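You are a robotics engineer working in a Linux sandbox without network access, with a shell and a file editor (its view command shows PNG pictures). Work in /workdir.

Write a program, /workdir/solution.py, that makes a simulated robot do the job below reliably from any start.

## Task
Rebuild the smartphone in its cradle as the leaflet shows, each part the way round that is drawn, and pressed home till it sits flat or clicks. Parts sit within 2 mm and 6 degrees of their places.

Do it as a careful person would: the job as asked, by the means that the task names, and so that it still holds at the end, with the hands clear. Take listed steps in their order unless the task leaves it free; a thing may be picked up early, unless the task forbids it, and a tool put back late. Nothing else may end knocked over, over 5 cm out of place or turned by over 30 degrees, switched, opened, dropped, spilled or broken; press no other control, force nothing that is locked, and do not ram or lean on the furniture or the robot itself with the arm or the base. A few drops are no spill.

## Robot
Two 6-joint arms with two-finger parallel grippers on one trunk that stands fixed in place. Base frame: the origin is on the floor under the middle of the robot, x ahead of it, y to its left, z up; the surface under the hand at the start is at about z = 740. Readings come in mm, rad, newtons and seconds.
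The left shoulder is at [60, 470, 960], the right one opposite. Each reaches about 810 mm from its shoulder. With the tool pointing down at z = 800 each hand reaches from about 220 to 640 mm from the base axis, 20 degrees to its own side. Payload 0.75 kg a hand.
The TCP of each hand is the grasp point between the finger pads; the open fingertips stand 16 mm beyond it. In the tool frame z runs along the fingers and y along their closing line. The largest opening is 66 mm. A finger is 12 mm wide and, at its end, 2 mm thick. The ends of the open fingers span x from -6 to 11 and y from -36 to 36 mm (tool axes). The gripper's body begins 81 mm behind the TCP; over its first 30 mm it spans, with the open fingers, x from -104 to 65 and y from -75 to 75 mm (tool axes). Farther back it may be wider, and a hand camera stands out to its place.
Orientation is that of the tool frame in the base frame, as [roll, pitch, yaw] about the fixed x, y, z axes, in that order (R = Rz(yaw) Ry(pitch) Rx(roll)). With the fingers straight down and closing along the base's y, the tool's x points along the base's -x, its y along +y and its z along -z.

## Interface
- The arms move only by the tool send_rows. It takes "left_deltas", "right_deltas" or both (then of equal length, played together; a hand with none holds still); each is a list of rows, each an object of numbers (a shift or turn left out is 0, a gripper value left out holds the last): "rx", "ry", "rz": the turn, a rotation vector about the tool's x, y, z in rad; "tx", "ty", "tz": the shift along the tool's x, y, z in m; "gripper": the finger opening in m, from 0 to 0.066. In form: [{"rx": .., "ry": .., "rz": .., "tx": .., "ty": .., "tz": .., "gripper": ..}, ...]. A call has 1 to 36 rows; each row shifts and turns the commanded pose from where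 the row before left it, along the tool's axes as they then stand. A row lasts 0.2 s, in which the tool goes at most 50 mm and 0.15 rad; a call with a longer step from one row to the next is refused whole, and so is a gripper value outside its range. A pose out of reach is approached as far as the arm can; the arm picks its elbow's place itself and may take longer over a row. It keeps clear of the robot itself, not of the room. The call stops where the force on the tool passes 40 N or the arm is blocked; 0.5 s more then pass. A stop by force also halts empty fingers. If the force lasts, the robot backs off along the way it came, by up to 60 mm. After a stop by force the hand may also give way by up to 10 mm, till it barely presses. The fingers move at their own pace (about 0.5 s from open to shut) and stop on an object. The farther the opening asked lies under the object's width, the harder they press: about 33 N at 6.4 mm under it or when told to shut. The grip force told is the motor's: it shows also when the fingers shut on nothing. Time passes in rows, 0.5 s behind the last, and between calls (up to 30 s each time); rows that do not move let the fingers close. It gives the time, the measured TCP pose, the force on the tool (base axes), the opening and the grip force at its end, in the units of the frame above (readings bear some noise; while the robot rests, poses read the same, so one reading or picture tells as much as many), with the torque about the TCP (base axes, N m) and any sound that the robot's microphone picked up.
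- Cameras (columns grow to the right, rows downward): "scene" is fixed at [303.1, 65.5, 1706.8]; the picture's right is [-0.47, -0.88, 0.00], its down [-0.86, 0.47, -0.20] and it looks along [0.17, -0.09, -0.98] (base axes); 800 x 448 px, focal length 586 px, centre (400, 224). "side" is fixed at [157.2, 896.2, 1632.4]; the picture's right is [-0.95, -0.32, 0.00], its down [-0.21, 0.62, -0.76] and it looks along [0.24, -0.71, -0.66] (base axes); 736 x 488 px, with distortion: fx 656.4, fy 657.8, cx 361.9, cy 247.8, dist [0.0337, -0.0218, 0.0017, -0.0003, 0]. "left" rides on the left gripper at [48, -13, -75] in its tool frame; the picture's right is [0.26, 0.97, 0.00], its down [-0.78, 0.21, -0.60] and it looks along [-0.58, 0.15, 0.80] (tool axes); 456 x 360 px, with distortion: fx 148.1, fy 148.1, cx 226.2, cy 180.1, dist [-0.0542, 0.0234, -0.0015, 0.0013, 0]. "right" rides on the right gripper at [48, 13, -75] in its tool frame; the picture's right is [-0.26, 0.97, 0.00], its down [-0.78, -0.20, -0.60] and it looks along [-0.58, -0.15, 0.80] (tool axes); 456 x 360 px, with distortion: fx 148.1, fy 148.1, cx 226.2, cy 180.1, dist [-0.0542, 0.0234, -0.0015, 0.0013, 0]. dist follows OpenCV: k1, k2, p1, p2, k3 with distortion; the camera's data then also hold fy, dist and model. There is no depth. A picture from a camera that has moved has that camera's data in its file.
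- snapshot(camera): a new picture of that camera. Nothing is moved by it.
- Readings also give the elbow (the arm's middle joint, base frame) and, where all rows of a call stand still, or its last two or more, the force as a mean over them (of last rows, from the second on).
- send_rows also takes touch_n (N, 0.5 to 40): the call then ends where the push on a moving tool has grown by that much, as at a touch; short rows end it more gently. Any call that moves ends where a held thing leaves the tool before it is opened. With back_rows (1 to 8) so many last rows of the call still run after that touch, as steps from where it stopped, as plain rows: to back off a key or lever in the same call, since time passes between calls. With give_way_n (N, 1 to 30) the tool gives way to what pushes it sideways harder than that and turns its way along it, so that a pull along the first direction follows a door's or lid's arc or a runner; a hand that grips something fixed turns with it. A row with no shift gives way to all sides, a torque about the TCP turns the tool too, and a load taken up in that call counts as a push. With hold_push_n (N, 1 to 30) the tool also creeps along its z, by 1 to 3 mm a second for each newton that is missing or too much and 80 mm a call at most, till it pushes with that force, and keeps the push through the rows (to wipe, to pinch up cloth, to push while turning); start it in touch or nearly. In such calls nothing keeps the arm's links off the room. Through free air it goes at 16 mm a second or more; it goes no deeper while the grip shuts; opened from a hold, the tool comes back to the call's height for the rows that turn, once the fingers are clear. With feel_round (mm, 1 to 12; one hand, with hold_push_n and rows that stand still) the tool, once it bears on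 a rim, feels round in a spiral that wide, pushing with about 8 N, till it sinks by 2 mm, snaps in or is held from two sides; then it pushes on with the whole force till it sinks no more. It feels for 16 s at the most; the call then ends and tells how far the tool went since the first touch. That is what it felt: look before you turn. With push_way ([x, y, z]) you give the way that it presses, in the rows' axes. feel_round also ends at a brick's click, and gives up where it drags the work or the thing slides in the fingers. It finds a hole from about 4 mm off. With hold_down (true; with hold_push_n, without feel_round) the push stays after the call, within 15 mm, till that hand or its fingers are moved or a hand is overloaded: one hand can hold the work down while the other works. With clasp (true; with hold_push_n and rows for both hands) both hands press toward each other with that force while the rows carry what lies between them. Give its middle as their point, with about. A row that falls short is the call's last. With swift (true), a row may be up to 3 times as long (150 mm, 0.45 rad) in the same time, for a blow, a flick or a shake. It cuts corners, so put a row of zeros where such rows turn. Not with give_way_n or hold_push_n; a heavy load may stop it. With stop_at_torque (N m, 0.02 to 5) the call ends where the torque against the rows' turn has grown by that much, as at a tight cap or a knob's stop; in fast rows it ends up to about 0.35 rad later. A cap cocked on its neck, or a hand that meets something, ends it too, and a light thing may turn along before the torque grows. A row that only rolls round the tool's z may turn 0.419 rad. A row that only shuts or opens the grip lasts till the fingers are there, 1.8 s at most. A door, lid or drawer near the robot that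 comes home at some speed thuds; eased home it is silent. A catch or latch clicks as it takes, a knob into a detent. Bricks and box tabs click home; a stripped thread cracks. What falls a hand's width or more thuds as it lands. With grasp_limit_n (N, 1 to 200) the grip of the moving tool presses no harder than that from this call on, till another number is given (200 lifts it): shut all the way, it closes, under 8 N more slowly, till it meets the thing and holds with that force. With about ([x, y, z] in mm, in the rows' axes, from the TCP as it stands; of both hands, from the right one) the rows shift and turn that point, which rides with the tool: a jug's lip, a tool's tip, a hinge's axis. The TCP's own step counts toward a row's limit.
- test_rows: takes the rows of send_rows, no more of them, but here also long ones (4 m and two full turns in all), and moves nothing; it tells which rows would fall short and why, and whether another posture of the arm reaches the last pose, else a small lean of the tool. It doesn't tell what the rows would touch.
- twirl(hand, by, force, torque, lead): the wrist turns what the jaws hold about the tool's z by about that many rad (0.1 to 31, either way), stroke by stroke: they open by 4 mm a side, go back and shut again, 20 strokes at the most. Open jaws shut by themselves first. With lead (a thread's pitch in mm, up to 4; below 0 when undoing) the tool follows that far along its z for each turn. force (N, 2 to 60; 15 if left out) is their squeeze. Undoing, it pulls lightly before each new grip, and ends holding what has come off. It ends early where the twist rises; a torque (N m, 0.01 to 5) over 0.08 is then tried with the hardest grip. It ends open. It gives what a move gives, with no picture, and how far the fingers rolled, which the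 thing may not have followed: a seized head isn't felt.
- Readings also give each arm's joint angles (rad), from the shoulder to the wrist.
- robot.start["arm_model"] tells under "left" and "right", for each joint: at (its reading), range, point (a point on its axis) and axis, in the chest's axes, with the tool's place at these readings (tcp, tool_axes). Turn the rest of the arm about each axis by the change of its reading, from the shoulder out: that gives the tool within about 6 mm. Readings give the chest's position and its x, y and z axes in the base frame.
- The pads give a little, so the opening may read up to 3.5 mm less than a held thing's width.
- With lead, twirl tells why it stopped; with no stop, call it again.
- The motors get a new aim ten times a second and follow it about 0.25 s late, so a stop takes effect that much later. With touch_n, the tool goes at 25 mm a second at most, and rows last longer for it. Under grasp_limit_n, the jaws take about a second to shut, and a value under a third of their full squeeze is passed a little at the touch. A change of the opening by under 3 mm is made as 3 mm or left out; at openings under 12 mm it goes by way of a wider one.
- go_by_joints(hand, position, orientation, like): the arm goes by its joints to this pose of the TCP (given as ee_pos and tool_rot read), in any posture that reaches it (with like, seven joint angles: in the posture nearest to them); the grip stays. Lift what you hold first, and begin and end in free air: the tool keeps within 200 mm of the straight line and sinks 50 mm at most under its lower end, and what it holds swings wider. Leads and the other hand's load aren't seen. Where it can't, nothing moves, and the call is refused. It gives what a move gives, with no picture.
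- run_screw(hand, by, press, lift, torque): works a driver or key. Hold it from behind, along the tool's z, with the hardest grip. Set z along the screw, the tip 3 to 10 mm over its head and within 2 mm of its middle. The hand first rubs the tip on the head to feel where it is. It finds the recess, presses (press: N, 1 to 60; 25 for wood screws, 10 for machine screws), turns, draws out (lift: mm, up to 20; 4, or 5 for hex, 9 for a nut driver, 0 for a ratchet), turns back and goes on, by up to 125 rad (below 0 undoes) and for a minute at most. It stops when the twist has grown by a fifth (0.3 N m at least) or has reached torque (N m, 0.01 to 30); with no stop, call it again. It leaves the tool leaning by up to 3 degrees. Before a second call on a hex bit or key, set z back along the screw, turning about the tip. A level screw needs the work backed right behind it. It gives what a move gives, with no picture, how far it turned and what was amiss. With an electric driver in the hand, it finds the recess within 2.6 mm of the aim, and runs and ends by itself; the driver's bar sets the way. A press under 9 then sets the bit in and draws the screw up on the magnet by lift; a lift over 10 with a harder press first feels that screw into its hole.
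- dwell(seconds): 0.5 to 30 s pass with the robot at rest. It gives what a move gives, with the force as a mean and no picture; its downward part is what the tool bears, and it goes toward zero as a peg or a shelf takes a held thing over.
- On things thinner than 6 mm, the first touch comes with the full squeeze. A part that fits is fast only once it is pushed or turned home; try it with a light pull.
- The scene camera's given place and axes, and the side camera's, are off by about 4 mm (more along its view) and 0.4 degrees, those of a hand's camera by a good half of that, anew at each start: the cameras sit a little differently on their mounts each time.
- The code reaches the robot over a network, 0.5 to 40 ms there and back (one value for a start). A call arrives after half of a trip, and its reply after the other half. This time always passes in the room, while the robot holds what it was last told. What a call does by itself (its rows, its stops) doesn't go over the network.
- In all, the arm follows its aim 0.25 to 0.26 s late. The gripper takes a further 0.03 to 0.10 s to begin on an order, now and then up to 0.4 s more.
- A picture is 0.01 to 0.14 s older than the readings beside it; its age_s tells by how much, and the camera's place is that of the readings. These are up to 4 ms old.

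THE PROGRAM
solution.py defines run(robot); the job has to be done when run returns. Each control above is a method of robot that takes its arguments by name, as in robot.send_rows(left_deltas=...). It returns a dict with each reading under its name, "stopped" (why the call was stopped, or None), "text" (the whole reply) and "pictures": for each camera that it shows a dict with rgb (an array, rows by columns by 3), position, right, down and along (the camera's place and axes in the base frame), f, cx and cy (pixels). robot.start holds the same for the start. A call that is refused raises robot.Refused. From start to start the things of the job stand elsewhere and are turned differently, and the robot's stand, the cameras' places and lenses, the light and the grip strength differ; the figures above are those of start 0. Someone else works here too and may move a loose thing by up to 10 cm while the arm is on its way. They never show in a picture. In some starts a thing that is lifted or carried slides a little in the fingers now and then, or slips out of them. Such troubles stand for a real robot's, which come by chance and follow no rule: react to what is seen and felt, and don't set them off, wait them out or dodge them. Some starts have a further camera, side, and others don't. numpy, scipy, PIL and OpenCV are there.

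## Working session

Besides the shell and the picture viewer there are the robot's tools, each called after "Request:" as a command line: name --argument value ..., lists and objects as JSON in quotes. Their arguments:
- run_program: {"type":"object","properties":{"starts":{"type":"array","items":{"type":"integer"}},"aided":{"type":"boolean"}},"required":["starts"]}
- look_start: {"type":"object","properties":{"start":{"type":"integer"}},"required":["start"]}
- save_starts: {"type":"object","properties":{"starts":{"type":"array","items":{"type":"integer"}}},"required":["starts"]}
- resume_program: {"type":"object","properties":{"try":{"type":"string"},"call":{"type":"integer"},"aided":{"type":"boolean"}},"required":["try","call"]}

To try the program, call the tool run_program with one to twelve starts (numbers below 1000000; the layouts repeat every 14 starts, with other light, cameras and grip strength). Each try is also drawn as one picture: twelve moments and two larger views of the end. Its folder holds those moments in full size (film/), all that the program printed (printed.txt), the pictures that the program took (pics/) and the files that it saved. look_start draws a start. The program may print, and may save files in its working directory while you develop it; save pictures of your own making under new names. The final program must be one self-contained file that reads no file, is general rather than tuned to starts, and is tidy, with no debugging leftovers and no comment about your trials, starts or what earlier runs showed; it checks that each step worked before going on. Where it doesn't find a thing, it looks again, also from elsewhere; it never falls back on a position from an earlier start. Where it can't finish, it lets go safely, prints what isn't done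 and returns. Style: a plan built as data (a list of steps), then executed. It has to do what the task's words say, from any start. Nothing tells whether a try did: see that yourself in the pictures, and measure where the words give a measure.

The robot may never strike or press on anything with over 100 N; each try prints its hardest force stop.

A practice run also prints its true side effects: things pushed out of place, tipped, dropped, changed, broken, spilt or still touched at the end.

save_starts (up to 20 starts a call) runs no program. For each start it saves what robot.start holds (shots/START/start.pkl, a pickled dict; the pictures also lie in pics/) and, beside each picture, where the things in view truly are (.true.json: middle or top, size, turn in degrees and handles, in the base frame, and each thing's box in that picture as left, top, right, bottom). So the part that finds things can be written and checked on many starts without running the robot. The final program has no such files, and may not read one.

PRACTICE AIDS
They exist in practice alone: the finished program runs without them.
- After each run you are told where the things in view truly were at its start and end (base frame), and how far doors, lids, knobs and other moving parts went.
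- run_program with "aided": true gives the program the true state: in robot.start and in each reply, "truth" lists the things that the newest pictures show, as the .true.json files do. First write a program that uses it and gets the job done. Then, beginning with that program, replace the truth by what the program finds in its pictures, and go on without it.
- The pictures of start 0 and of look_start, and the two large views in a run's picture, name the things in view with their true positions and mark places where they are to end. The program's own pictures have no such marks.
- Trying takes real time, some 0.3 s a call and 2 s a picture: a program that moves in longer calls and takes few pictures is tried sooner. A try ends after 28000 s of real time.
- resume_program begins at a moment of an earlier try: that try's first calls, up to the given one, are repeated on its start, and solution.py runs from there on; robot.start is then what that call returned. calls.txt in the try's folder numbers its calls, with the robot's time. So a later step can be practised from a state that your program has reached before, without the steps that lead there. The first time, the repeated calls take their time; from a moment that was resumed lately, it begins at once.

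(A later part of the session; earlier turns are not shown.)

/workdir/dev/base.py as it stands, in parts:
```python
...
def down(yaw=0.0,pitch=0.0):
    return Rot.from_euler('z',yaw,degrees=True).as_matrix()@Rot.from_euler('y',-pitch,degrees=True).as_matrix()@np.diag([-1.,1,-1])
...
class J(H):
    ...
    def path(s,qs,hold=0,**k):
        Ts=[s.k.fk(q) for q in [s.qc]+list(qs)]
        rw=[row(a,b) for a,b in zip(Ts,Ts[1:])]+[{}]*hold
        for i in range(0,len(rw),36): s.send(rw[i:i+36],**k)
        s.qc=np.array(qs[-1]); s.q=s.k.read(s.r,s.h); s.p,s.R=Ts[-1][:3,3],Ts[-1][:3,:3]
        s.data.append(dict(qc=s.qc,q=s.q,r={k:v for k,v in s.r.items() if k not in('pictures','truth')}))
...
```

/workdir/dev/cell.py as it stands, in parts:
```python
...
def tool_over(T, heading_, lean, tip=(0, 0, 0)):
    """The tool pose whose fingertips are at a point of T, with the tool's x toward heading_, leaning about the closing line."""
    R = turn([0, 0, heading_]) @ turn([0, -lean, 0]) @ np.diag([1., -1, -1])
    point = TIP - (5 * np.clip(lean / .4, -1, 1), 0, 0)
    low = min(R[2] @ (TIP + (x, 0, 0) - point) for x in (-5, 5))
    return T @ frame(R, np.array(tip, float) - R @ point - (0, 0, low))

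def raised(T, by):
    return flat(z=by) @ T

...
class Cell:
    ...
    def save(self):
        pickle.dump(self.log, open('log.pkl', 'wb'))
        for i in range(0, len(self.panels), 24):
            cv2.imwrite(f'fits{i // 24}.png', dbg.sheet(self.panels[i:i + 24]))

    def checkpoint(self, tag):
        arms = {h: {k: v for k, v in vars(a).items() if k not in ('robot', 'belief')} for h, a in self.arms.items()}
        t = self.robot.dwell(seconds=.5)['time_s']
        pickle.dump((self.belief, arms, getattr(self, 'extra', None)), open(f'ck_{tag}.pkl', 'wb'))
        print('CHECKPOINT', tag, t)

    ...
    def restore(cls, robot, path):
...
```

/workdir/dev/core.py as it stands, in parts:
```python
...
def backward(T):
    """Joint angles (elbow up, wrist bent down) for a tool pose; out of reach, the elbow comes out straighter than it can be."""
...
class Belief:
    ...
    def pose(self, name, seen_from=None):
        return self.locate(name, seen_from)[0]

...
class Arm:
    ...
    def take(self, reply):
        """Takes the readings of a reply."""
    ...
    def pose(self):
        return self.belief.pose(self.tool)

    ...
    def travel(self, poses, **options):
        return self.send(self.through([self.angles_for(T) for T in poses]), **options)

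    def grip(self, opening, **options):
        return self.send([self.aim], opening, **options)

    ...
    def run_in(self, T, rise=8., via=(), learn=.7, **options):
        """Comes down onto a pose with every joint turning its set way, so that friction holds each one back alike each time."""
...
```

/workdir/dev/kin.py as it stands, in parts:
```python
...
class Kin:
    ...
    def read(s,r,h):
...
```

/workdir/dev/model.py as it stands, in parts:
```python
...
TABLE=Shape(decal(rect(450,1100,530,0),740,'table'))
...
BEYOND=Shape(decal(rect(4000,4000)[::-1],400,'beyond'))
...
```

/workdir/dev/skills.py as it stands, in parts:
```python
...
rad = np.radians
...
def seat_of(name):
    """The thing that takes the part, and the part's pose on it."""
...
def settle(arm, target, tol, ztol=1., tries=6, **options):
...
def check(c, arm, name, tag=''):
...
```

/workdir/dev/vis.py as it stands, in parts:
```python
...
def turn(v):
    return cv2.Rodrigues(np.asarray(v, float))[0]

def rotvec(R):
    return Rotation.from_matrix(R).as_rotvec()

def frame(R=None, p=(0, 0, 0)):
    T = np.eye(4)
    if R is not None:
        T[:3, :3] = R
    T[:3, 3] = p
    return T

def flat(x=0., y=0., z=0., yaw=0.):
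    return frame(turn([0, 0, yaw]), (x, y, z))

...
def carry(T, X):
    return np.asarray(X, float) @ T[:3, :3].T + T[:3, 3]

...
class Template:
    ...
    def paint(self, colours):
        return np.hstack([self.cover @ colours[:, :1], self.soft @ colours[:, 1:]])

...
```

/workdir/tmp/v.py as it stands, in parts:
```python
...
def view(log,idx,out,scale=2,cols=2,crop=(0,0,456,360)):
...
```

View /workdir/runs/015_start14/fits0.png

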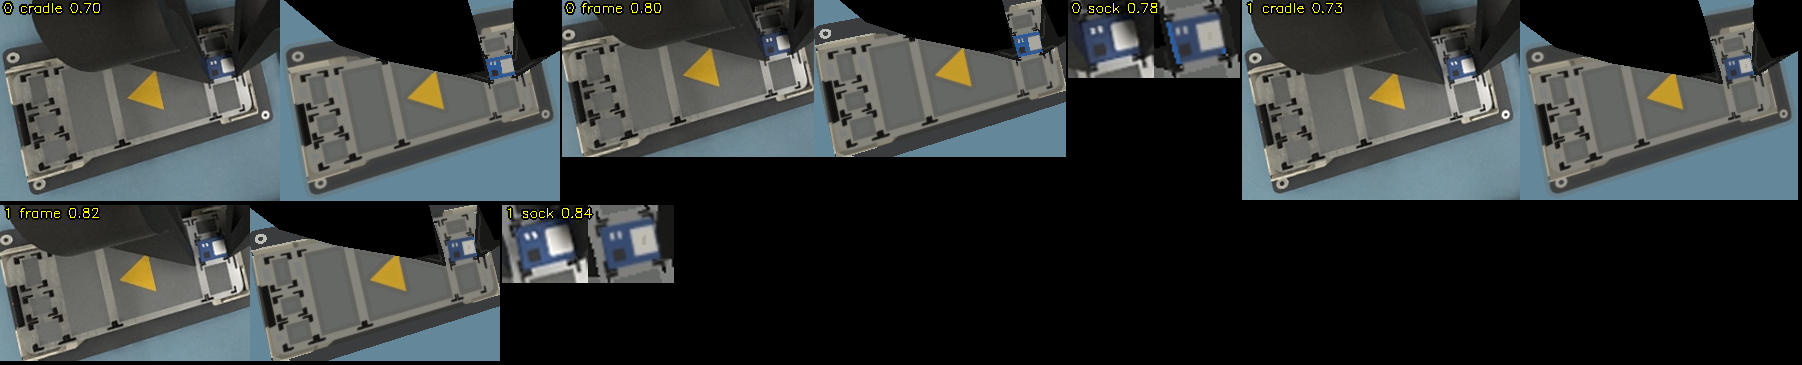

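```bash
cd /workdir; ls shots/14 shots/14/pics; python3 -c "
import json
d=json.load(open('shots/14/pics/000_scene.true.json'))
for t in (d if isinstance(d,list) else d.get('things',d)): print(t)
" | cut -c1-330; python3 - <<'E'
import pickle
log=pickle.load(open('runs/015_start14/log.pkl','rb'))
print(log[0]['read']['text'][550:])
print({k:v for k,v in log[0]['read'].items() if k!='text' and not k.startswith('left')})
E
```

```text
shots/14:
pics
start.pkl

shots/14/pics:
000_left.json
000_left.png
000_left.true.json
000_right.json
000_right.png
000_right.true.json
000_scene.json
000_scene.png
000_scene.true.json
000_side.json
000_side.png
000_side.true.json
{'name': 'screen frame', 'centre': [553.0, 212.0, 756.0], 'size': [60.0, 136.0, 7.0], 'yaw': -92.0, 'tilt': 0, 'foot_top_z': [753.0, 760.0], 'box': [363, 204, 449, 227]}
{'name': 'earpiece', 'centre': [559.0, -226.0, 755.0], 'size': [18.0, 10.0, 5.0], 'yaw': -86.0, 'tilt': 0, 'foot_top_z': [753.0, 758.0], 'box': [572, 333, 590, 346]}
{'name': 'loudspeaker', 'centre': [496.0, -106.0, 756.0], 'size': [22.0, 18.0, 5.0], 'yaw': -86.0, 'tilt': 0, 'foot_top_z': [753.0, 758.0], 'box': [463, 296, 485, 310]}
{'name': 'vibration unit', 'centre': [504.0, -230.0, 756.0], 'size': [11.0, 16.0, 5.0], 'yaw': -86.0, 'tilt': 0, 'foot_top_z': [753.0, 758.0], 'box': [532, 346, 551, 358]}
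{'name': 'main board', 'centre': [416.0, 217.0, 755.0], 'size': [53.0, 24.0, 4.0], 'yaw': -92.0, 'tilt': 0, 'foot_top_z': [753.0, 757.0], 'box': [316, 220, 339, 234]}
{'name': 'flat battery pack', 'centre': [420.0, 307.0, 756.0], 'size': [53.0, 56.0, 5.0], 'yaw': -92.0, 'tilt': 0, 'foot_top_z': [753.0, 758.0], 'box': [294, 201, 333, 217]}
{'name': 'main camera', 'centre': [551.0, -102.0, 756.0], 'size': [14.0, 14.0, 7.0], 'yaw': -86.0, 'tilt': 0, 'foot_top_z': [753.0, 760.0], 'box': [502, 287, 518, 298]}
{'name': 'wide camera', 'centre': [555.0, -164.0, 756.0], 'size': [12.0, 12.0, 6.0], 'yaw': -86.0, 'tilt': 0, 'foot_top_z': [753.0, 759.0], 'box': [536, 309, 550, 319]}
{'name': 'charging socket block', 'centre': [500.0, -168.0, 756.0], 'size': [14.0, 18.0, 5.0], 'yaw': -86.0, 'tilt': 0, 'foot_top_z': [753.0, 758.0], 'box': [495, 319, 515, 332]}
{'name': 'chip shield', 'centre': [443.0, -137.0, 754.0], 'size': [24.0, 18.0, 3.0], 'yaw': -86.0, 'tilt': 0, 'foot_top_z': [753.0, 756.0], 'box': [435, 317, 459, 332]}
{'name': 'card reader', 'centre': [447.0, -207.0, 754.0], 'size': [17.0, 14.0, 3.0], 'yaw': -86.0, 'tilt': 0, 'foot_top_z': [753.0, 756.0], 'box': [473, 348, 493, 361]}
{'name': 'board cover', 'centre': [385.0, -131.0, 754.0], 'size': [55.0, 24.0, 2.0], 'yaw': -86.0, 'tilt': 0, 'foot_top_z': [753.0, 754.0], 'box': [379, 320, 420, 348]}
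{'name': 'speaker cover', 'centre': [391.0, -220.0, 754.0], 'size': [55.0, 18.0, 2.0], 'yaw': -86.0, 'tilt': 0, 'foot_top_z': [753.0, 754.0], 'box': [421, 359, 465, 393]}
{'name': 'back cover', 'centre': [399.0, 62.0, 744.0], 'size': [60.0, 136.0, 9.0], 'yaw': 5.0, 'tilt': 0, 'foot_top_z': [740.0, 749.0], 'box': [314, 249, 392, 299]}
{'name': 'module mat', 'centre': [470.0, -170.0, 746.0], 'size': [190.0, 230.0, 13.0], 'yaw': -86.0, 'tilt': 0, 'foot_top_z': [740.0, 753.0], 'box': [356, 286, 619, 424]}
{'name': 'wide plug', 'centre': [355.0, -458.0, 744.0], 'size': [17.0, 9.0, 39.0], 'yaw': -90.0, 'tilt': 90, 'foot_top_z': [740.0, 749.0]}
.8
right_grasp_force: 27.8
right_joint angles: [0.728, 1.087, 0.0, 0.838, 0.618, 0.857, 1.955]
right_elbow: [278.9, -274.9, 1047.2]
right joints allow a turn about the tool's z of: [1.047, -4.887]
the right tool went since the first touch: [-1.8, -1.4, -1.9]
chest position: [-0.2, -0.0, 960.0]
chest axes: [[1.0, 0.0, 0.0001], [0.0, 1.0, 0.0], [-0.0001, 0.0, 1.0]]
heard: snap
stopped in row 3 (right hand): it sank and bears again, or is held from two sides; the commanded pose is now the measured one
{'stopped': 'stopped in row 3 (right hand): it sank and bears again, or is held from two sides; the commanded pose is now the measured one', 'time_s': 91.1, 'right_ee_pos': [490.6, 30.6, 781.9], 'right_tool_rot': [3.12, -0.633, 1.594], 'right_wrist_force': [3.1, 2.0, 2.2], 'right_mean force': [-1.13, -2.39, 9.29], 'right_wrist_torque': [-0.04, 0.09, 0.13], 'right_grip_width': 16.8, 'right_grasp_force': 27.8, 'right_joint angles': [0.728, 1.087, 0.0, 0.838, 0.618, 0.857, 1.955], 'right_elbow': [278.9, -274.9, 1047.2], "right joints allow a turn about the tool's z of": [1.047, -4.887], 'the right tool went since the first touch': [-1.8, -1.4, -1.9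], 'chest position': [-0.2, -0.0, 960.0], 'chest axes': [[1.0, 0.0, 0.0001], [0.0, 1.0, 0.0], [-0.0001, 0.0, 1.0]], 'heard': 'snap', 'stopped in row 3 (right hand)': 'it sank and bears again, or is held from two sides; the commanded pose is now the measured one'}
```

```bash
cd /workdir
cat >> dev/skills.py <<'E'

def feel(arm, force, width, rows=3, **options):
    way = arm.read[:3, :3].T @ (0, 0, -1.)
    if width: options['feel_round'] = width
    t0 = arm.reply['time_s']; p0 = carry(arm.pose(), TIP); R0 = arm.pose()[:3, :3]
    r = arm.robot.send_rows(**{arm.hand + '_deltas': [{}] * rows}, hold_push_n=force, push_way=[float(v) for v in way], **options)
    arm.take(r); arm.aim = arm.q
    print(f'   feel {r["time_s"] - t0:.1f}s', r.get('heard'), '| tip', carry(arm.pose(), TIP) - p0, rotvec(arm.pose()[:3, :3] @ R0.T) * 1e3, 'F', r.get(arm.hand + '_mean force'), r.get(f'the {arm.hand} tool went since the first touch'), (r['stopped'] or '')[30:110])
    return r.get('heard')
E
cat > solution.py <<'E'
import sys; sys.path.insert(0,'/workdir/dev')
from skills import *
def run(robot):
    c=Cell.restore(robot,'/workdir/runs/014_start14/ck_sock_released.pkl'); L,R=c.arms['left'],c.arms['right']; b=c.belief
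    c.verbose=False
    try:
        at=lambda dz: (lambda: tool_over(flat(*carry(b.pose('sock'),(0,0,5+dz))),rad(72),rad(36)))
        R.run_in(at(8)(),via=[at(25)()],opening=0,learn=1.)
        check(c,R,'sock','pre')
        settle(R,at(1.5),1,1,rise=6)
        c.checkpoint('tips_above')
        feel(R,12,2)
        T=R.pose(); R.travel([raised(T,10),raised(T,20)],pace=.5); R.grip(30)
        check(c,R,'sock','after')
    finally: c.save()
E
```

```text
(no output)
```

Request:
resume_program --try "runs/014_start14" --call 67

```text
start 14: the program ran to its end; ended at 132 s after 11 calls; force stops 0; side effects: none; picture: runs/016_start14/film.png
truly, at the start (base frame, mm): screen frame middle [553.0, 212.0, 756.0], turned -92.0 degrees; earpiece middle [559.0, -226.0, 755.0], turned -86.0 degrees; loudspeaker middle [496.0, -106.0, 756.0], turned -86.0 degrees; vibration unit middle [504.0, -230.0, 756.0], turned -86.0 degrees; main board middle [416.0, 217.0, 755.0], turned -92.0 degrees; flat battery pack middle [420.0, 307.0, 756.0], turned -92.0 degrees; main camera middle [551.0, -102.0, 756.0], turned -86.0 degrees; wide camera middle [555.0, -164.0, 756.0], turned -86.0 degrees; charging socket block middle [500.0, -168.0, 756.0], turned -86.0 degrees; chip shield middle [443.0, -137.0, 754.0], turned -86.0 degrees; card reader middle [447.0, -207.0, 754.0], turned -86.0 degrees; board cover middle [385.0, -131.0, 754.0], turned -86.0 degrees; speaker cover middle [391.0, -220.0, 754.0], turned -86.0 degrees; back cover middle [399.0, 62.0, 744.0], turned 5.0 degrees; module mat middle [470.0, -170.0, 746.0], turned -86.0 degrees; wide plug middle [355.0, -458.0, 744.0], turned -90.0 degrees
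truly, at the end (base frame, mm): screen frame middle [540.0, 45.0, 761.0], turned -90.0 degrees; earpiece middle [559.0, -226.0, 755.0], turned -86.0 degrees; loudspeaker middle [496.0, -106.0, 756.0], turned -86.0 degrees; vibration unit middle [504.0, -230.0, 756.0], turned -86.0 degrees; main board middle [416.0, 217.0, 755.0], turned -92.0 degrees; flat battery pack middle [420.0, 307.0, 756.0], turned -92.0 degrees; main camera middle [551.0, -102.0, 756.0], turned -86.0 degrees; wide camera middle [555.0, -164.0, 756.0], turned -86.0 degrees; charging socket block middle [488.0, 39.0, 765.0], turned -90.0 degrees; chip shield middle [443.0, -137.0, 754.0], turned -86.0 degrees; card reader middle [447.0, -207.0, 754.0], turned -86.0 degrees; board cover middle [385.0, -131.0, 754.0], turned -86.0 degrees; speaker cover middle [391.0, -220.0, 754.0], turned -86.0 degrees; back cover middle [399.0, 62.0, 744.0], turned 5.0 degrees; module mat middle [470.0, -170.0, 746.0], turned -86.0 degrees; wide parts mat middle [503.0, 259.0, 746.0], turned -92.0 degrees
   OFFSET pre [-0.43 -0.37  1.82  3.03 -8.71 -5.55]
   run t=107.1 miss [-0.14 -0.43 -1.08] [-5.52 -5.92  1.36] F [-5.8 -5.1  2.5] w 0.0 sag [-1. -6. -1.  2. -6. -8.]
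   run t=108.6 miss [-2.04  0.05  0.73] [ 3.47  4.05 -3.27] F [-9.1 -7.6  2.6] w 0.0 sag [  0. -11.   6.   7.  -9.  -9.]
   run t=110.1 miss [0.63 1.43 0.14] [ 4.87  2.8  -5.09] F [-8.9 -6.9  2.4] w 0.0 sag [ 0. -8.  2.  8. -9. -6.]
   run t=111.6 miss [ 0.41 -0.67  0.65] [-0.14 -3.18  0.62] F [-8.5 -7.5  2.8] w 0.0 sag [ -0. -10.   4.   9. -11.  -8.]
CHECKPOINT tips_above 112.6
   feel 18.6s snap | tip [ 1.86  2.72 -1.55] [ 39.41 -21.05 -29.5 ] F [-0.78, -0.75, 10.07] [0.0, 0.5, -1.7] 
   OFFSET after [ -0.23  -0.45   1.38 -47.62 -10.37  -4.19]
```

```bash
cd /workdir
cat > tmp/reach.py <<'E'
import sys; sys.path.insert(0,'/workdir/dev')
from skills import *
def q_of(hand,T):
    T=T.copy(); d=T[:2,3]-SHOULDER[hand][:2]; T[:2,3]+=8*d/np.linalg.norm(d)
    return backward(frame(None,-SHOULDER[hand])@T)
def ok(q,lim=1.17): return q[1]<lim and q[2]>.5 and abs(q[5])<2.95 and q[4]>.15
for cy in (45,-8,-52,95):
  print('cradle y',cy)
  for n in 'frame ear wide main vib sock loud board reader shield bat scov bcov back'.split():
    host,seat=seat_of(n)
    P=flat(540,cy,757.5)@(np.eye(4) if n=='frame' else seat if host=='frame' else seat_of('board')[1]@seat)
    out=[]
    for hand in SIDE:
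      for hd in (0,-90*SIDE[hand]):
        res=None
        for lean in (36,):
          for tilt in range(0,30):
            # tilt about the axis across the lean
            ax=np.array([-SIDE[hand],0,0.]) if hd==0 else np.array([0,-1.,0])
            T=P@frame(turn(ax*rad(tilt)))@tool_over(np.eye(4),rad(hd),rad(lean),(0,0,1))
            if ok(q_of(hand,T)): res=tilt; break
        ml=next((l for l in range(0,37) if ok(q_of(hand,P@tool_over(np.eye(4),rad(hd),rad(l),(0,0,1))))),None)
        out.append(f'{hand[0]}{hd:4d}: '+(f'lean{ml:3d}' if ml is not None else f'tilt{res:3d}' if res is not None else '   --  '))
      d=P[:2,3]-SHOULDER[hand][:2]; a=np.arctan2(d[1],d[0])
      out.append('press q1 '+'/'.join('%.2f'%q_of(hand,tool_over(raised(P,5),a-SIDE[hand]*rad(18),rad(l)))[1] for l in (36,42)))
    print(f'  {n:7s}',' | '.join(out))
E
python3 tmp/reach.py
```

```text
cradle y 45
  frame   l   0: lean 22 | l -90: lean 26 | press q1 0.92/0.90 | r   0: tilt 21 | r  90: tilt 19 | press q1 1.21/1.14
  ear     l   0: tilt 12 | l -90: tilt 18 | press q1 1.14/1.08 | r   0:    --   | r  90:    --   | press q1 1.40/1.38
  wide    l   0: tilt  4 | l -90: tilt 13 | press q1 1.07/1.02 | r   0:    --   | r  90:    --   | press q1 1.40/1.43
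  main    l   0: lean 34 | l -90: tilt  9 | press q1 1.02/0.98 | r   0:    --   | r  90:    --   | press q1 1.40/1.42
  vib     l   0: lean 13 | l -90: lean 12 | press q1 0.84/0.83 | r   0: lean 36 | r  90: lean 28 | press q1 0.96/0.93
  sock    l   0: lean  7 | l -90: lean  7 | press q1 0.81/0.80 | r   0: tilt  5 | r  90: lean 34 | press q1 1.00/0.97
  loud    l   0: lean  1 | l -90: lean  1 | press q1 0.77/0.76 | r   0: tilt 13 | r  90: tilt  5 | press q1 1.07/1.03
  board   l   0: lean 33 | l -90: tilt  6 | press q1 1.00/0.97 | r   0:    --   | r  90:    --   | press q1 1.40/1.29
  reader  l   0: tilt  2 | l -90: tilt  8 | press q1 1.03/0.99 | r   0: tilt 25 | r  90: tilt 26 | press q1 1.38/1.20
  shield  l   0: lean 28 | l -90: tilt  3 | press q1 0.96/0.93 | r   0:    --   | r  90:    --   | press q1 1.40/1.42
  bat     l   0: lean 18 | l -90: lean 20 | press q1 0.88/0.86 | r   0: tilt 17 | r  90: tilt 14 | press q1 1.15/1.09
  scov    l   0: lean  5 | l -90: lean  6 | press q1 0.79/0.78 | r   0: tilt  7 | r  90: lean 35 | press q1 1.01/0.97
  bcov    l   0: lean 32 | l -90: tilt  5 | press q1 0.99/0.95 | r   0:    --   | r  90:    --   | press q1 1.39/1.28
  back    l   0: lean 21 | l -90: lean 26 | press q1 0.91/0.89 | r   0: tilt 20 | r  90: tilt 18 | press q1 1.21/1.13
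cradle y -8
  frame   l   0: tilt  7 | l -90: tilt  8 | press q1 1.06/1.02 | r   0: tilt  2 | r  90: tilt  4 | press q1 1.01/0.98
  ear     l   0:    --   | l -90:    --   | press q1 1.40/1.35 | r   0: tilt 12 | r  90: tilt 19 | press q1 1.15/1.09
  wide    l   0: tilt 24 | l -90: tilt 27 | press q1 1.36/1.20 | r   0: tilt 20 | r  90: tilt 24 | press q1 1.25/1.15
  main    l   0: tilt 17 | l -90: tilt 22 | press q1 1.20/1.13 | r   0: tilt 27 | r  90: tilt 29 | press q1 1.40/1.22
  vib     l   0: tilt  2 | l -90: lean 30 | press q1 0.97/0.94 | r   0: lean 11 | r  90: lean 10 | press q1 0.83/0.82
  sock    l   0: lean 29 | l -90: lean 24 | press q1 0.93/0.90 | r   0: lean 16 | r  90: lean 15 | press q1 0.86/0.85
  loud    l   0: lean 19 | l -90: lean 17 | press q1 0.88/0.86 | r   0: lean 26 | r  90: lean 22 | press q1 0.91/0.89
  board   l   0: tilt 16 | l -90: tilt 19 | press q1 1.18/1.11 | r   0: tilt 10 | r  90: tilt 14 | press q1 1.11/1.06
  reader  l   0: tilt 22 | l -90: tilt 23 | press q1 1.26/1.16 | r   0: tilt  5 | r  90: tilt 10 | press q1 1.06/1.01
  shield  l   0: tilt 12 | l -90: tilt 15 | press q1 1.12/1.07 | r   0: tilt 14 | r  90: tilt 17 | press q1 1.15/1.09
  bat     l   0: tilt  4 | l -90: tilt  3 | press q1 1.02/0.98 | r   0: lean 33 | r  90: lean 34 | press q1 0.97/0.94
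  scov    l   0: lean 25 | l -90: lean 22 | press q1 0.90/0.88 | r   0: lean 18 | r  90: lean 17 | press q1 0.87/0.85
  bcov    l   0: tilt 15 | l -90: tilt 18 | press q1 1.17/1.10 | r   0: tilt 10 | r  90: tilt 13 | press q1 1.10/1.05
  back    l   0: tilt  7 | l -90: tilt  7 | press q1 1.05/1.01 | r   0: tilt  1 | r  90: tilt  3 | press q1 1.00/0.97
cradle y -52
  frame   l   0: tilt 24 | l -90: tilt 22 | press q1 1.26/1.17 | r   0: lean 19 | r  90: lean 24 | press q1 0.90/0.88
  ear     l   0:    --   | l -90:    --   | press q1 1.40/1.42 | r   0: lean 33 | r  90: tilt  9 | press q1 1.01/0.98
  wide    l   0:    --   | l -90:    --   | press q1 1.40/1.43 | r   0: tilt  4 | r  90: tilt 13 | press q1 1.07/1.02
  main    l   0:    --   | l -90:    --   | press q1 1.40/1.43 | r   0: tilt  9 | r  90: tilt 16 | press q1 1.12/1.06
  vib     l   0: tilt 17 | l -90: tilt  9 | press q1 1.12/1.07 | r   0: lean  0 | r  90: lean  0 | press q1 0.75/0.74
  sock    l   0: tilt 12 | l -90: tilt  4 | press q1 1.06/1.02 | r   0: lean  2 | r  90: lean  2 | press q1 0.78/0.77
  loud    l   0: tilt  4 | l -90: lean 32 | press q1 0.99/0.96 | r   0: lean  8 | r  90: lean  8 | press q1 0.82/0.80
  board   l   0:    --   | l -90:    --   | press q1 1.40/1.38 | r   0: lean 30 | r  90: tilt  4 | press q1 0.98/0.95
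  reader  l   0:    --   | l -90:    --   | press q1 1.40/1.42 | r   0: lean 25 | r  90: tilt  1 | press q1 0.94/0.92
  shield  l   0:    --   | l -90:    --   | press q1 1.40/1.25 | r   0: lean 35 | r  90: tilt  6 | press q1 1.01/0.97
  bat     l   0: tilt 20 | l -90: tilt 16 | press q1 1.19/1.12 | r   0: lean 16 | r  90: lean 18 | press q1 0.87/0.85
  scov    l   0: tilt  9 | l -90: tilt  2 | press q1 1.03/0.99 | r   0: lean  3 | r  90: lean  4 | press q1 0.77/0.76
  bcov    l   0:    --   | l -90:    --   | press q1 1.39/1.36 | r   0: lean 29 | r  90: tilt  4 | press q1 0.97/0.94
  back    l   0: tilt 23 | l -90: tilt 21 | press q1 1.25/1.16 | r   0: lean 19 | r  90: lean 23 | press q1 0.90/0.87
cradle y 95
  frame   l   0: lean  7 | l -90: lean 10 | press q1 0.82/0.81 | r   0:    --   | r  90:    --   | press q1 1.41/1.43
  ear     l   0: lean 30 | l -90: tilt  8 | press q1 0.99/0.96 | r   0:    --   | r  90:    --   | press q1 1.40/1.42
  wide    l   0: lean 23 | l -90: tilt  4 | press q1 0.95/0.92 | r   0:    --   | r  90:    --   | press q1 1.40/1.42
  main    l   0: lean 19 | l -90: tilt  1 | press q1 0.91/0.89 | r   0:    --   | r  90:    --   | press q1 1.40/1.42
  vib     l   0: lean  0 | l -90: lean  0 | press q1 0.75/0.74 | r   0: tilt 18 | r  90: tilt 10 | press q1 1.13/1.07
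  sock    l   0: lean  0 | l -90: lean  0 | press q1 0.72/0.72 | r   0: tilt 24 | r  90: tilt 16 | press q1 1.21/1.13
  loud    l   0: lean  0 | l -90: lean  0 | press q1 0.69/0.68 | r   0:    --   | r  90: tilt 27 | press q1 1.40/1.25
  board   l   0: lean 17 | l -90: lean 26 | press q1 0.89/0.87 | r   0:    --   | r  90:    --   | press q1 1.40/1.42
  reader  l   0: lean 20 | l -90: lean 31 | press q1 0.91/0.89 | r   0:    --   | r  90:    --   | press q1 1.40/1.42
  shield  l   0: lean 14 | l -90: lean 22 | press q1 0.86/0.84 | r   0:    --   | r  90:    --   | press q1 1.40/1.42
  bat     l   0: lean  4 | l -90: lean  5 | press q1 0.79/0.78 | r   0:    --   | r  90:    --   | press q1 1.40/1.43
  scov    l   0: lean  0 | l -90: lean  0 | press q1 0.70/0.70 | r   0: tilt 26 | r  90: tilt 17 | press q1 1.25/1.15
  bcov    l   0: lean 16 | l -90: lean 25 | press q1 0.88/0.86 | r   0:    --   | r  90:    --   | press q1 1.39/1.41
  back    l   0: lean  7 | l -90: lean 10 | press q1 0.81/0.80 | r   0:    --   | r  90:    --   | press q1 1.40/1.43
```

```bash
cd /workdir; python3 - <<'E'
import cv2,numpy as np
ims=[cv2.resize(cv2.imread(f'shots/{i}/pics/000_scene.png'),(480,270),interpolation=cv2.INTER_AREA) for i in range(16)]
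for i,a in enumerate(ims): cv2.putText(a,str(i),(5,20),0,.7,(0,255,255),2)
cv2.imwrite('tmp/a.png',np.vstack([np.hstack(ims[i:i+4]) for i in range(0,16,4)]))
E
```

```text
(no output)
```

View /workdir/tmp/a.png

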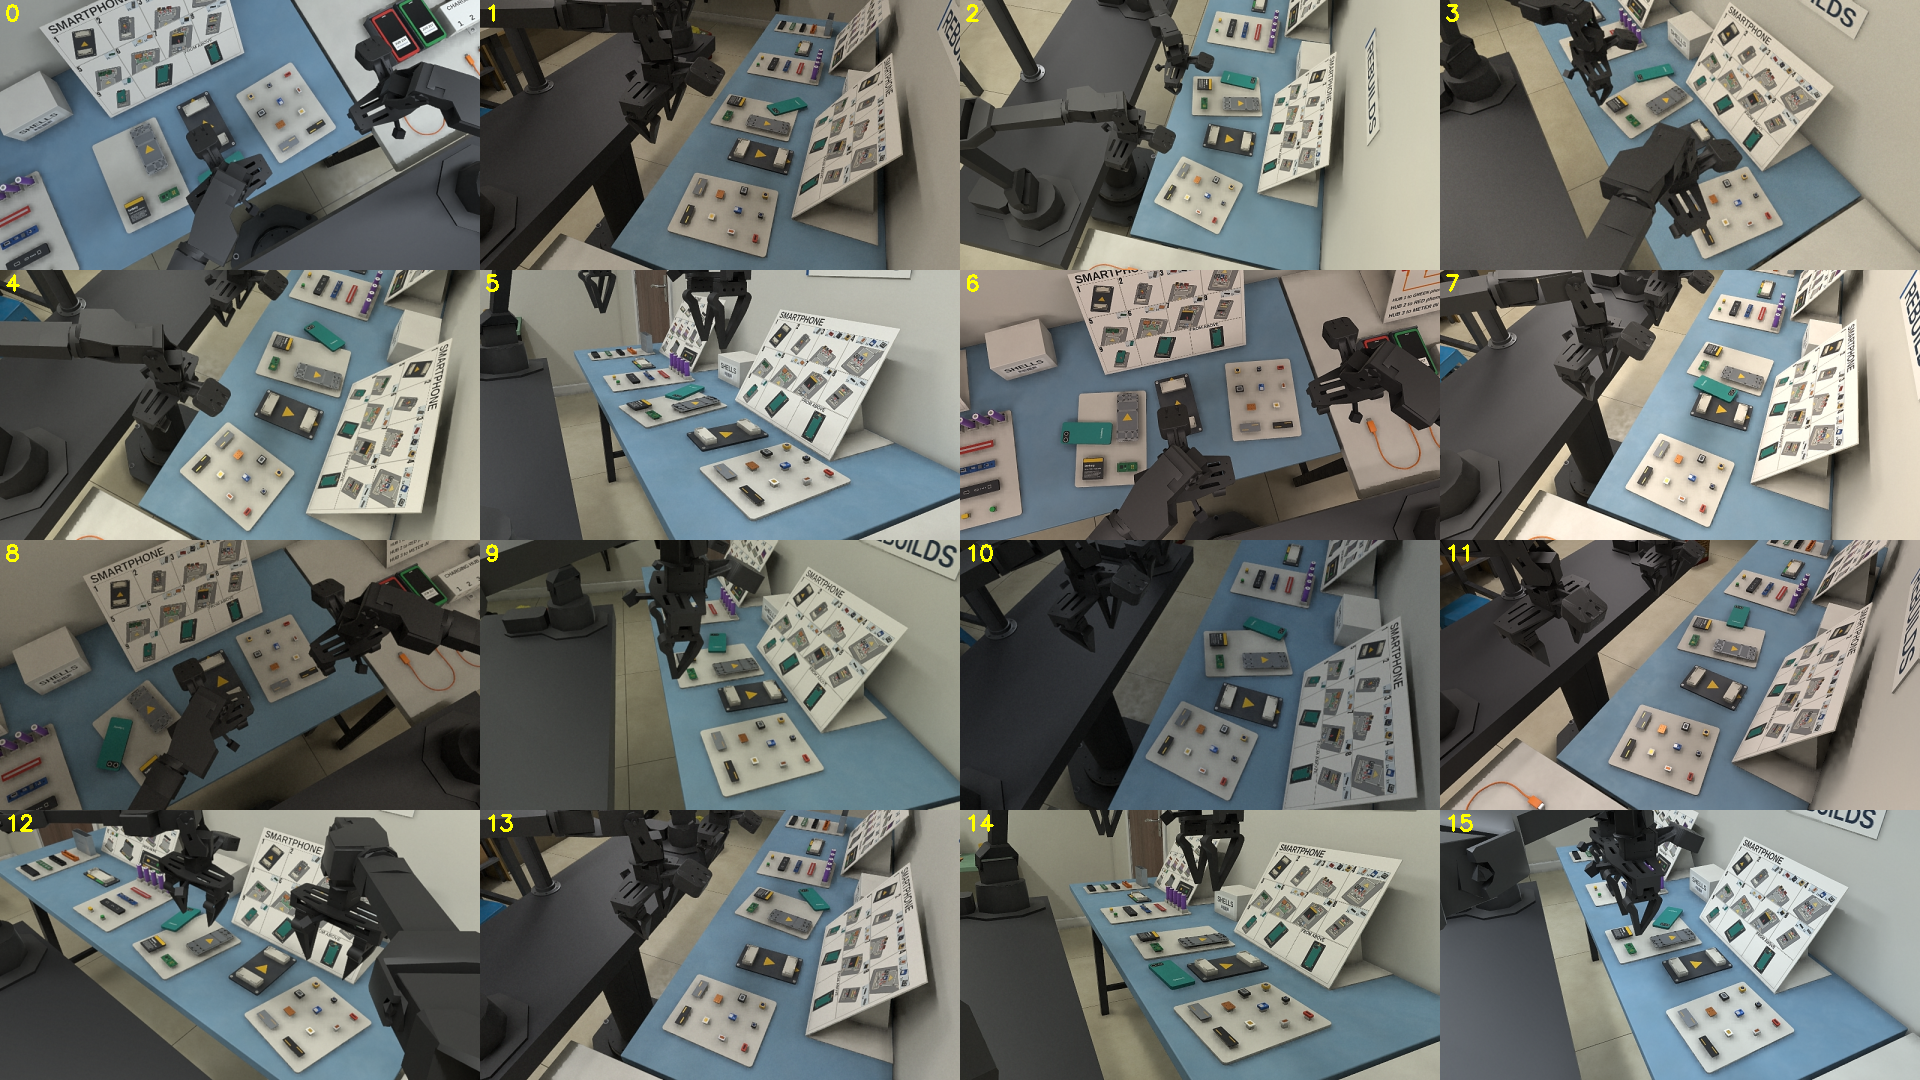

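```bash
mkdir -p /workdir/src; cd /workdir/src
cat > a_head.py <<'E'
"""Rebuilds the smartphone in its cradle.

The arms read their own pose only roughly, so the hand cameras do the measuring: drawn models of the parts are
matched to the pictures, and one Kalman filter keeps the poses of all things together with the arms' errors.
Lengths are in mm, angles in rad. The x axis of each thing runs along the phone, toward its camera end.
"""
import os                                                   #D
os.environ['OPENBLAS_NUM_THREADS'] = '1'                    #D
import sys, pickle, time; sys.path.insert(0, '/workdir/dev')  #D
from collections import namedtuple
from itertools import product

import cv2
import numpy as np
from scipy import ndimage
from scipy.spatial import ConvexHull
from scipy.spatial.transform import Rotation
cv2.setNumThreads(1)                                        #D
np.set_printoptions(precision=2, suppress=True, linewidth=200)  #D


# ------------------------------------------------------------------------------------------------ poses

def turn(vector):
    return cv2.Rodrigues(np.asarray(vector, float))[0]


def pose_of(R=None, position=(0, 0, 0)):
    T = np.eye(4)
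    if R is not None:
        T[:3, :3] = R
    T[:3, 3] = position
    return T


def flat(x=0., y=0., z=0., yaw=0.):
    return pose_of(turn([0, 0, yaw]), (x, y, z))


def raised(T, by):
    return flat(z=by) @ T


def twist(d):
    return pose_of(turn(d[3:]), d[:3])


def untwist(T):
    return np.r_[T[:3, 3], Rotation.from_matrix(T[:3, :3]).as_rotvec()]


def inv(T):
    return pose_of(T[:3, :3].T, -T[:3, :3].T @ T[:3, 3])


def apply(T, points):
    return np.asarray(points, float) @ T[:3, :3].T + T[:3, 3]


def yaw_of(T):
    return np.arctan2(T[1, 0], T[0, 0])


def adjoint(T):
    R = T[:3, :3]
    return np.block([[R, np.cross(T[:3, 3], R.T).T], [np.zeros((3, 3)), R]])


def spread(shift, height, tilt, yaw):
    return np.array([shift, shift, height, tilt, tilt, yaw], float)
E
cat > b_models.py <<'E'
# ------------------------------------------------------------------------------------------------ things

TABLE_Z, MAT_HEIGHT, STAND_HEIGHT = 740., 6., 7.
PLAY = .3
SIGNS = list(product((-1, 1), repeat=2))

# size: length, width, height.  host, seat: what takes the part, and where.  mat, stand: where it is laid out.
# bite: height of the fingertips over its underside.  rim: 1 if it goes inside a rim, -1 if over one, else 0.
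Part = namedtuple('Part', 'size host seat mat stand bite rim')
PARTS = {
    'screen frame': Part((136, 60, 4.4), 'cradle', (0, 0, 11.3), 'wide mat', (52, -45), .6, 0),
    'earpiece': Part((10, 18, 4.5), 'screen frame', (56, -17.5, 4.4), 'module mat', (85, -62), 1.3, 1),
    'wide camera': Part((12, 12, 6), 'screen frame', (55, 3, 4.4), 'module mat', (85, 0), 2., 1),
    'main camera': Part((14, 14, 7), 'screen frame', (54, 19.5, 4.4), 'module mat', (85, 62), 2.8, 1),
    'vibration unit': Part((16, 11, 5), 'screen frame', (-51.2, -21.2, 4.4), 'module mat', (30, -62), 1.6, 1),
    'charging socket': Part((18, 14, 5), 'screen frame', (-51.2, -5.6, 4.4), 'module mat', (30, 0), 1.6, 1),
    'loudspeaker': Part((18, 22, 5), 'screen frame', (-51.2, 15.6, 4.4), 'module mat', (30, 62), 1.6, 1),
    'main board': Part((24, 53, 3), 'screen frame', (32, 0, 4.4), 'wide mat', (-85, -45), .5, 1),
    'card reader': Part((14, 17, 3), 'main board', (0, -14.3, 3), 'module mat', (-25, -35), .6, 1),
    'chip shield': Part((18, 24, 3), 'main board', (0, 11.7, 3), 'module mat', (-25, 35), .6, 1),
    'battery': Part((56, 53, 5), 'screen frame', (-11.2, 0, 4.4), 'wide mat', (-85, 45), 1.4, 1),
    'speaker cover': Part((18, 55, 1.5), 'screen frame', (-51.2, 0, 9.4), 'module mat', (-82, -45), -1., 0),
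    'board cover': Part((24, 55, 1.5), 'screen frame', (32, 0, 10.4), 'module mat', (-82, 45), -1., 0),
    'back cover': Part((136, 60, 9), 'screen frame', (0, 0, 4.4), None, None, 3.5, -1),
}
MATS = {'module mat': (230, 190), 'wide mat': (260, 190)}

UNKNOWN = '?'
PAINTS = dict(
    table=(100, 135, 155), floor=(150, 150, 150), mat=(185, 182, 165), stand=(150, 147, 132), finger=(24, 24, 22),
    plate=(58, 60, 62), nest=(180, 178, 160), guide=(170, 168, 150), chamfer=(200, 198, 180), screw=(190, 190, 185),
    ochre=(160, 125, 30), yellow=(195, 155, 40), black=(22, 22, 22), metal=(125, 127, 125), pocket=(102, 104, 102),
    brass=(190, 150, 45), charcoal=(43, 43, 42), ring=(170, 168, 160), lens=(28, 28, 28), iris=(45, 55, 125),
    red=(160, 45, 35), slot=(48, 42, 40), cone=(88, 88, 86), blue=(45, 90, 150), tin=(170, 168, 158), chip=(45, 45, 45),
    white=(205, 200, 185), silver=(165, 163, 155), orange=(145, 72, 32), copper=(175, 108, 55), dot=(70, 50, 35),
    gold=(195, 160, 60), green=(42, 100, 58), clip=(120, 135, 115), grey=(115, 115, 113), band=(175, 142, 35),
    teal=(48, 122, 105), island=(55, 57, 55))


def rect(length, width, x=0., y=0., radius=0.):
    arc = np.linspace(0, np.pi / 2, 4 if radius > 1.6 else 2) if radius else [0.]
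    return np.array([(x + a * (length / 2 - radius) + radius * np.cos(t + i * np.pi / 2),
                      y + b * (width / 2 - radius) + radius * np.sin(t + i * np.pi / 2))
                     for i, (a, b) in enumerate([(1, 1), (-1, 1), (-1, -1), (1, -1)]) for t in arc])


def disc(diameter, x=0., y=0.):
    t = np.arange(14) * np.pi / 7
    return np.c_[x + .508 * diameter * np.cos(t), y + .508 * diameter * np.sin(t)]


def arrow(tail, tip, half_width):
    return np.array([(tip, 0), (tail, half_width), (tail, -half_width)], float)


def at_height(outline, z):
    return np.c_[outline, np.full(len(outline), float(z))]


def decals(z, *marks):
    return [(at_height(outline, z + .01 * (i + 1)), paint) for i, (outline, paint) in enumerate(marks)]


def prism(outline, bottom, top, paint, top_outline=None):
    """The faces of an upright body; its sides are painted by the way they face, as they catch the light differently."""
    low, high = at_height(outline, bottom), at_height(outline if top_outline is None else top_outline, top)
    faces = [(high, paint)]
    for i in range(-1, len(low) - 1):
        out = np.cross(low[i + 1] - low[i], high[i] - low[i])
        way = int(np.round(np.arctan2(out[1], out[0]) / (np.pi / 2) + .01)) % 4
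        faces.append((np.array([low[i], low[i + 1], high[i + 1], high[i]]), f'{paint}|{way}'))
    return faces


def hull(points, paint):
    shell = ConvexHull(points)
    rings = [(points[corners], plane[:3]) for corners, plane in zip(shell.simplices, shell.equations)]
    return [(r if np.cross(r[1] - r[0], r[2] - r[0]) @ out > 0 else r[::-1], paint) for r, out in rings]


def brackets(name, height, paint):
    """The four corner pieces that hold a part on its host."""
    (length, width, _), (x, y, z) = PARTS[name].size, PARTS[name].seat
    a, b = length / 2 + PLAY, width / 2 + PLAY
    return [face for i, j in SIGNS
            for outline in (rect(4, 1, x + i * (a - 1), y + j * (b + .5)), rect(1, 4, x + i * (a + .5), y + j * (b - 1)))
            for face in prism(outline, z, z + height, paint)]


class Shape:
    """Flat convex faces, each a ring of corners with a paint."""

    def __init__(self, faces):
        self.paints = [paint for _, paint in faces]
        self.corners = np.vstack([ring for ring, _ in faces])
        self.first = np.cumsum([0] + [len(ring) for ring, _ in faces])
        self.next = np.arange(len(self.corners)) + 1
        self.next[self.first[1:] - 1] = self.first[:-1]
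        normals = np.add.reduceat(np.cross(self.corners, self.corners[self.next]), self.first[:-1])
        self.normals = normals / np.maximum(np.linalg.norm(normals, axis=1), 1e-9)[:, None]


def part_shape(name, paint, *marks, radius=0., proud=.25, more=()):
    length, width, height = PARTS[name].size
    return Shape(prism(rect(length, width, radius=radius), 0, height, paint) + decals(height + proud, *marks) + list(more))


def frame_shape():
    held = [name for name, part in PARTS.items() if part.host == 'screen frame' and part.rim > 0]
    pockets = [(rect(*np.subtract(PARTS[name].size[:2], 2), *PARTS[name].seat[:2]), 'pocket') for name in held]
    more = [face for name in held for face in brackets(name, 1.45, 'black')]
    more += prism(rect(1, 23.6, 65), 4.4, 7, 'black') + prism(rect(1, 23.6, -65), 4.4, 7, 'black')
    return part_shape('screen frame', 'metal', *pockets, (arrow(-9.6, 10.5, 13), 'yellow'), radius=6, proud=0, more=more)


def cradle_shape():
    faces = prism(rect(175.6, 99.4, radius=4.8), -6, 0, 'plate')
    faces += decals(0, (arrow(-14.1, 16, 18), 'ochre'), (arrow(72, 86.4, 10.3), 'ochre'))
    for i in (-1, 1):
        faces += prism(rect(29, 70, i * 58.6, radius=1.5), 0, 11.3, 'nest')
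    for i, j in SIGNS:
        faces += decals(0, (disc(7, i * 81.1, j * 43.1), 'screw'), (disc(3, i * 81.1, j * 43.1), 'plate'))
        for foot, crest in ((rect(3.4, 18, i * 70.1, j * 21.4), rect(.8, 18, i * 71.4, j * 21.4)),
                            (rect(21.1, 3.4, i * 61.25, j * 32.1), rect(21.1, .8, i * 61.25, j * 33.4))):
            faces += prism(foot, 11.3, 14.1, 'guide') + prism(foot, 14.1, 15.2, 'chamfer', crest)
    return Shape(faces)


def mat_shape(mat):
    stands = [rect(.6 * part.size[0], .6 * part.size[1], *part.stand) for part in PARTS.values() if part.mat == mat]
    return Shape(prism(rect(*MATS[mat], radius=7.5), -MAT_HEIGHT, 0, 'mat')
                 + [face for outline in stands for face in prism(outline, 0, STAND_HEIGHT, 'stand')])


def finger_shape(opening):
    """The fingers in the tool's axes; only their ends are drawn, what lies behind them just hides the view."""
    end = np.array([(8.4, .1, 16.6), (-1.5, .1, 16.6), (8.4, 1.5, 16.6), (-1.5, 1.5, 16.6),
                    (15.7, 2.8, -15), (-11.55, 2.8, -15), (15.9, 12.95, -15), (-7.55, 12.95, -15)])
    root = np.array([(15.5, 2.5, -14), (-13, 2.5, -14), (15.5, 13, -14), (-10, 13, -14), (24, 4.5, -44), (24, 24, -44),
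                     (27, 5.5, -54), (27, 25, -54), (-28, 6, -55), (-28, 25, -55), (24, 6, -72), (24, 26, -72),
                     (-28, 7, -72), (-28, 26, -72)])
    return Shape([face for side in (-1, 1) for points, paint in ((end, 'finger'), (root, UNKNOWN))
                  for face in hull((points + (0, opening / 2, 0)) * (1, side, 1), paint)])


SHAPES = {name: part_shape(name, *paints, **options) for name, paints, options in [
    ('main camera', ['brass', (disc(11.2), 'ring'), (disc(9.55), 'lens'), (disc(4.3), 'iris')], {}),
    ('wide camera', ['charcoal', (disc(9.75), 'ring'), (disc(7.85), 'lens'), (disc(3.7), 'iris')], {}),
    ('earpiece', ['red', (rect(3.7, 12.7, radius=1.2), 'slot')], {}),
    ('loudspeaker', ['charcoal', (rect(12.3, 16.4, radius=2.5), 'ring'), (rect(8, 12.15, radius=2), 'cone')], {}),
    ('charging socket', ['blue', (rect(8.1, 9.1, -4.5), 'tin'), (rect(4, 4, 4.65, 3), 'chip'),
                         (rect(1.2, 2.4, 5.8, -3.5), 'tin'), (rect(1.2, 2.4, 3.3, -3.5), 'tin')], {}),
    ('vibration unit', ['silver', (rect(10.8, 5.8), 'orange')], {}),
    ('chip shield', ['copper', *[(disc(1.4, x, y), 'dot') for x in (-4, 4) for y in (-7, 0, 7)]], {}),
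    ('card reader', ['white', (rect(7.9, 9.9, radius=1), 'gold'), (rect(7.9, .4), 'dot')], {}),
    ('board cover', ['grey', (rect(1.65, 18, 6, -14), 'gold'), (rect(1.65, 18, -6, 14), 'gold')], dict(radius=1)),
    ('speaker cover', ['charcoal', (rect(1.65, 18, 4.5, -14), 'gold'), (rect(1.65, 18, -4.5, 14), 'gold')], dict(radius=1)),
    ('main board', ['green', (rect(9, 9, 1, 14.7), 'chip'), (rect(6, 5, 3, 4.9), 'chip'),
                    (rect(2.2, 1.2, -3.9, 7.9), 'white'), (rect(1.2, 2.2, -3.9, 4.9), 'white'),
                    *[(rect(1.8, 3, x, y), 'gold') for x in (-3.6, 0, 3.6) for y in (-16.55, -12.05)]],
     dict(proud=0, more=brackets('chip shield', 1, 'clip') + brackets('card reader', 1, 'black'))),
    ('battery', ['charcoal', (rect(9.5, 51, 22.3), 'band'), (rect(35, 43, -6), UNKNOWN)], {}),
    ('back cover', ['teal', (rect(17.5, 33, 54, 11.7, radius=4), 'island'), (disc(13, 54, 19.5), 'ring'),
                    (disc(10.6, 54, 19.5), 'lens'), (disc(11, 54, 3), 'ring'), (disc(8.6, 54, 3), 'lens'),
                    (rect(5, 28, -42), UNKNOWN)], dict(radius=6)),
]}
SHAPES.update({'screen frame': frame_shape(), 'cradle': cradle_shape(), **{mat: mat_shape(mat) for mat in MATS}})
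GROUND = Shape(decals(TABLE_Z, (rect(450, 1100, 530), 'table')) + decals(400, (rect(4000, 4000), 'floor')))
E
python3 - <<'E'
import sys; sys.path.insert(0,'/workdir/dev')
import model as M
print(M.TABLE.n, M.BEYOND.n)
E
```

```text
[[0. 0. 1.]] [[ 0.  0. -1.]]
```

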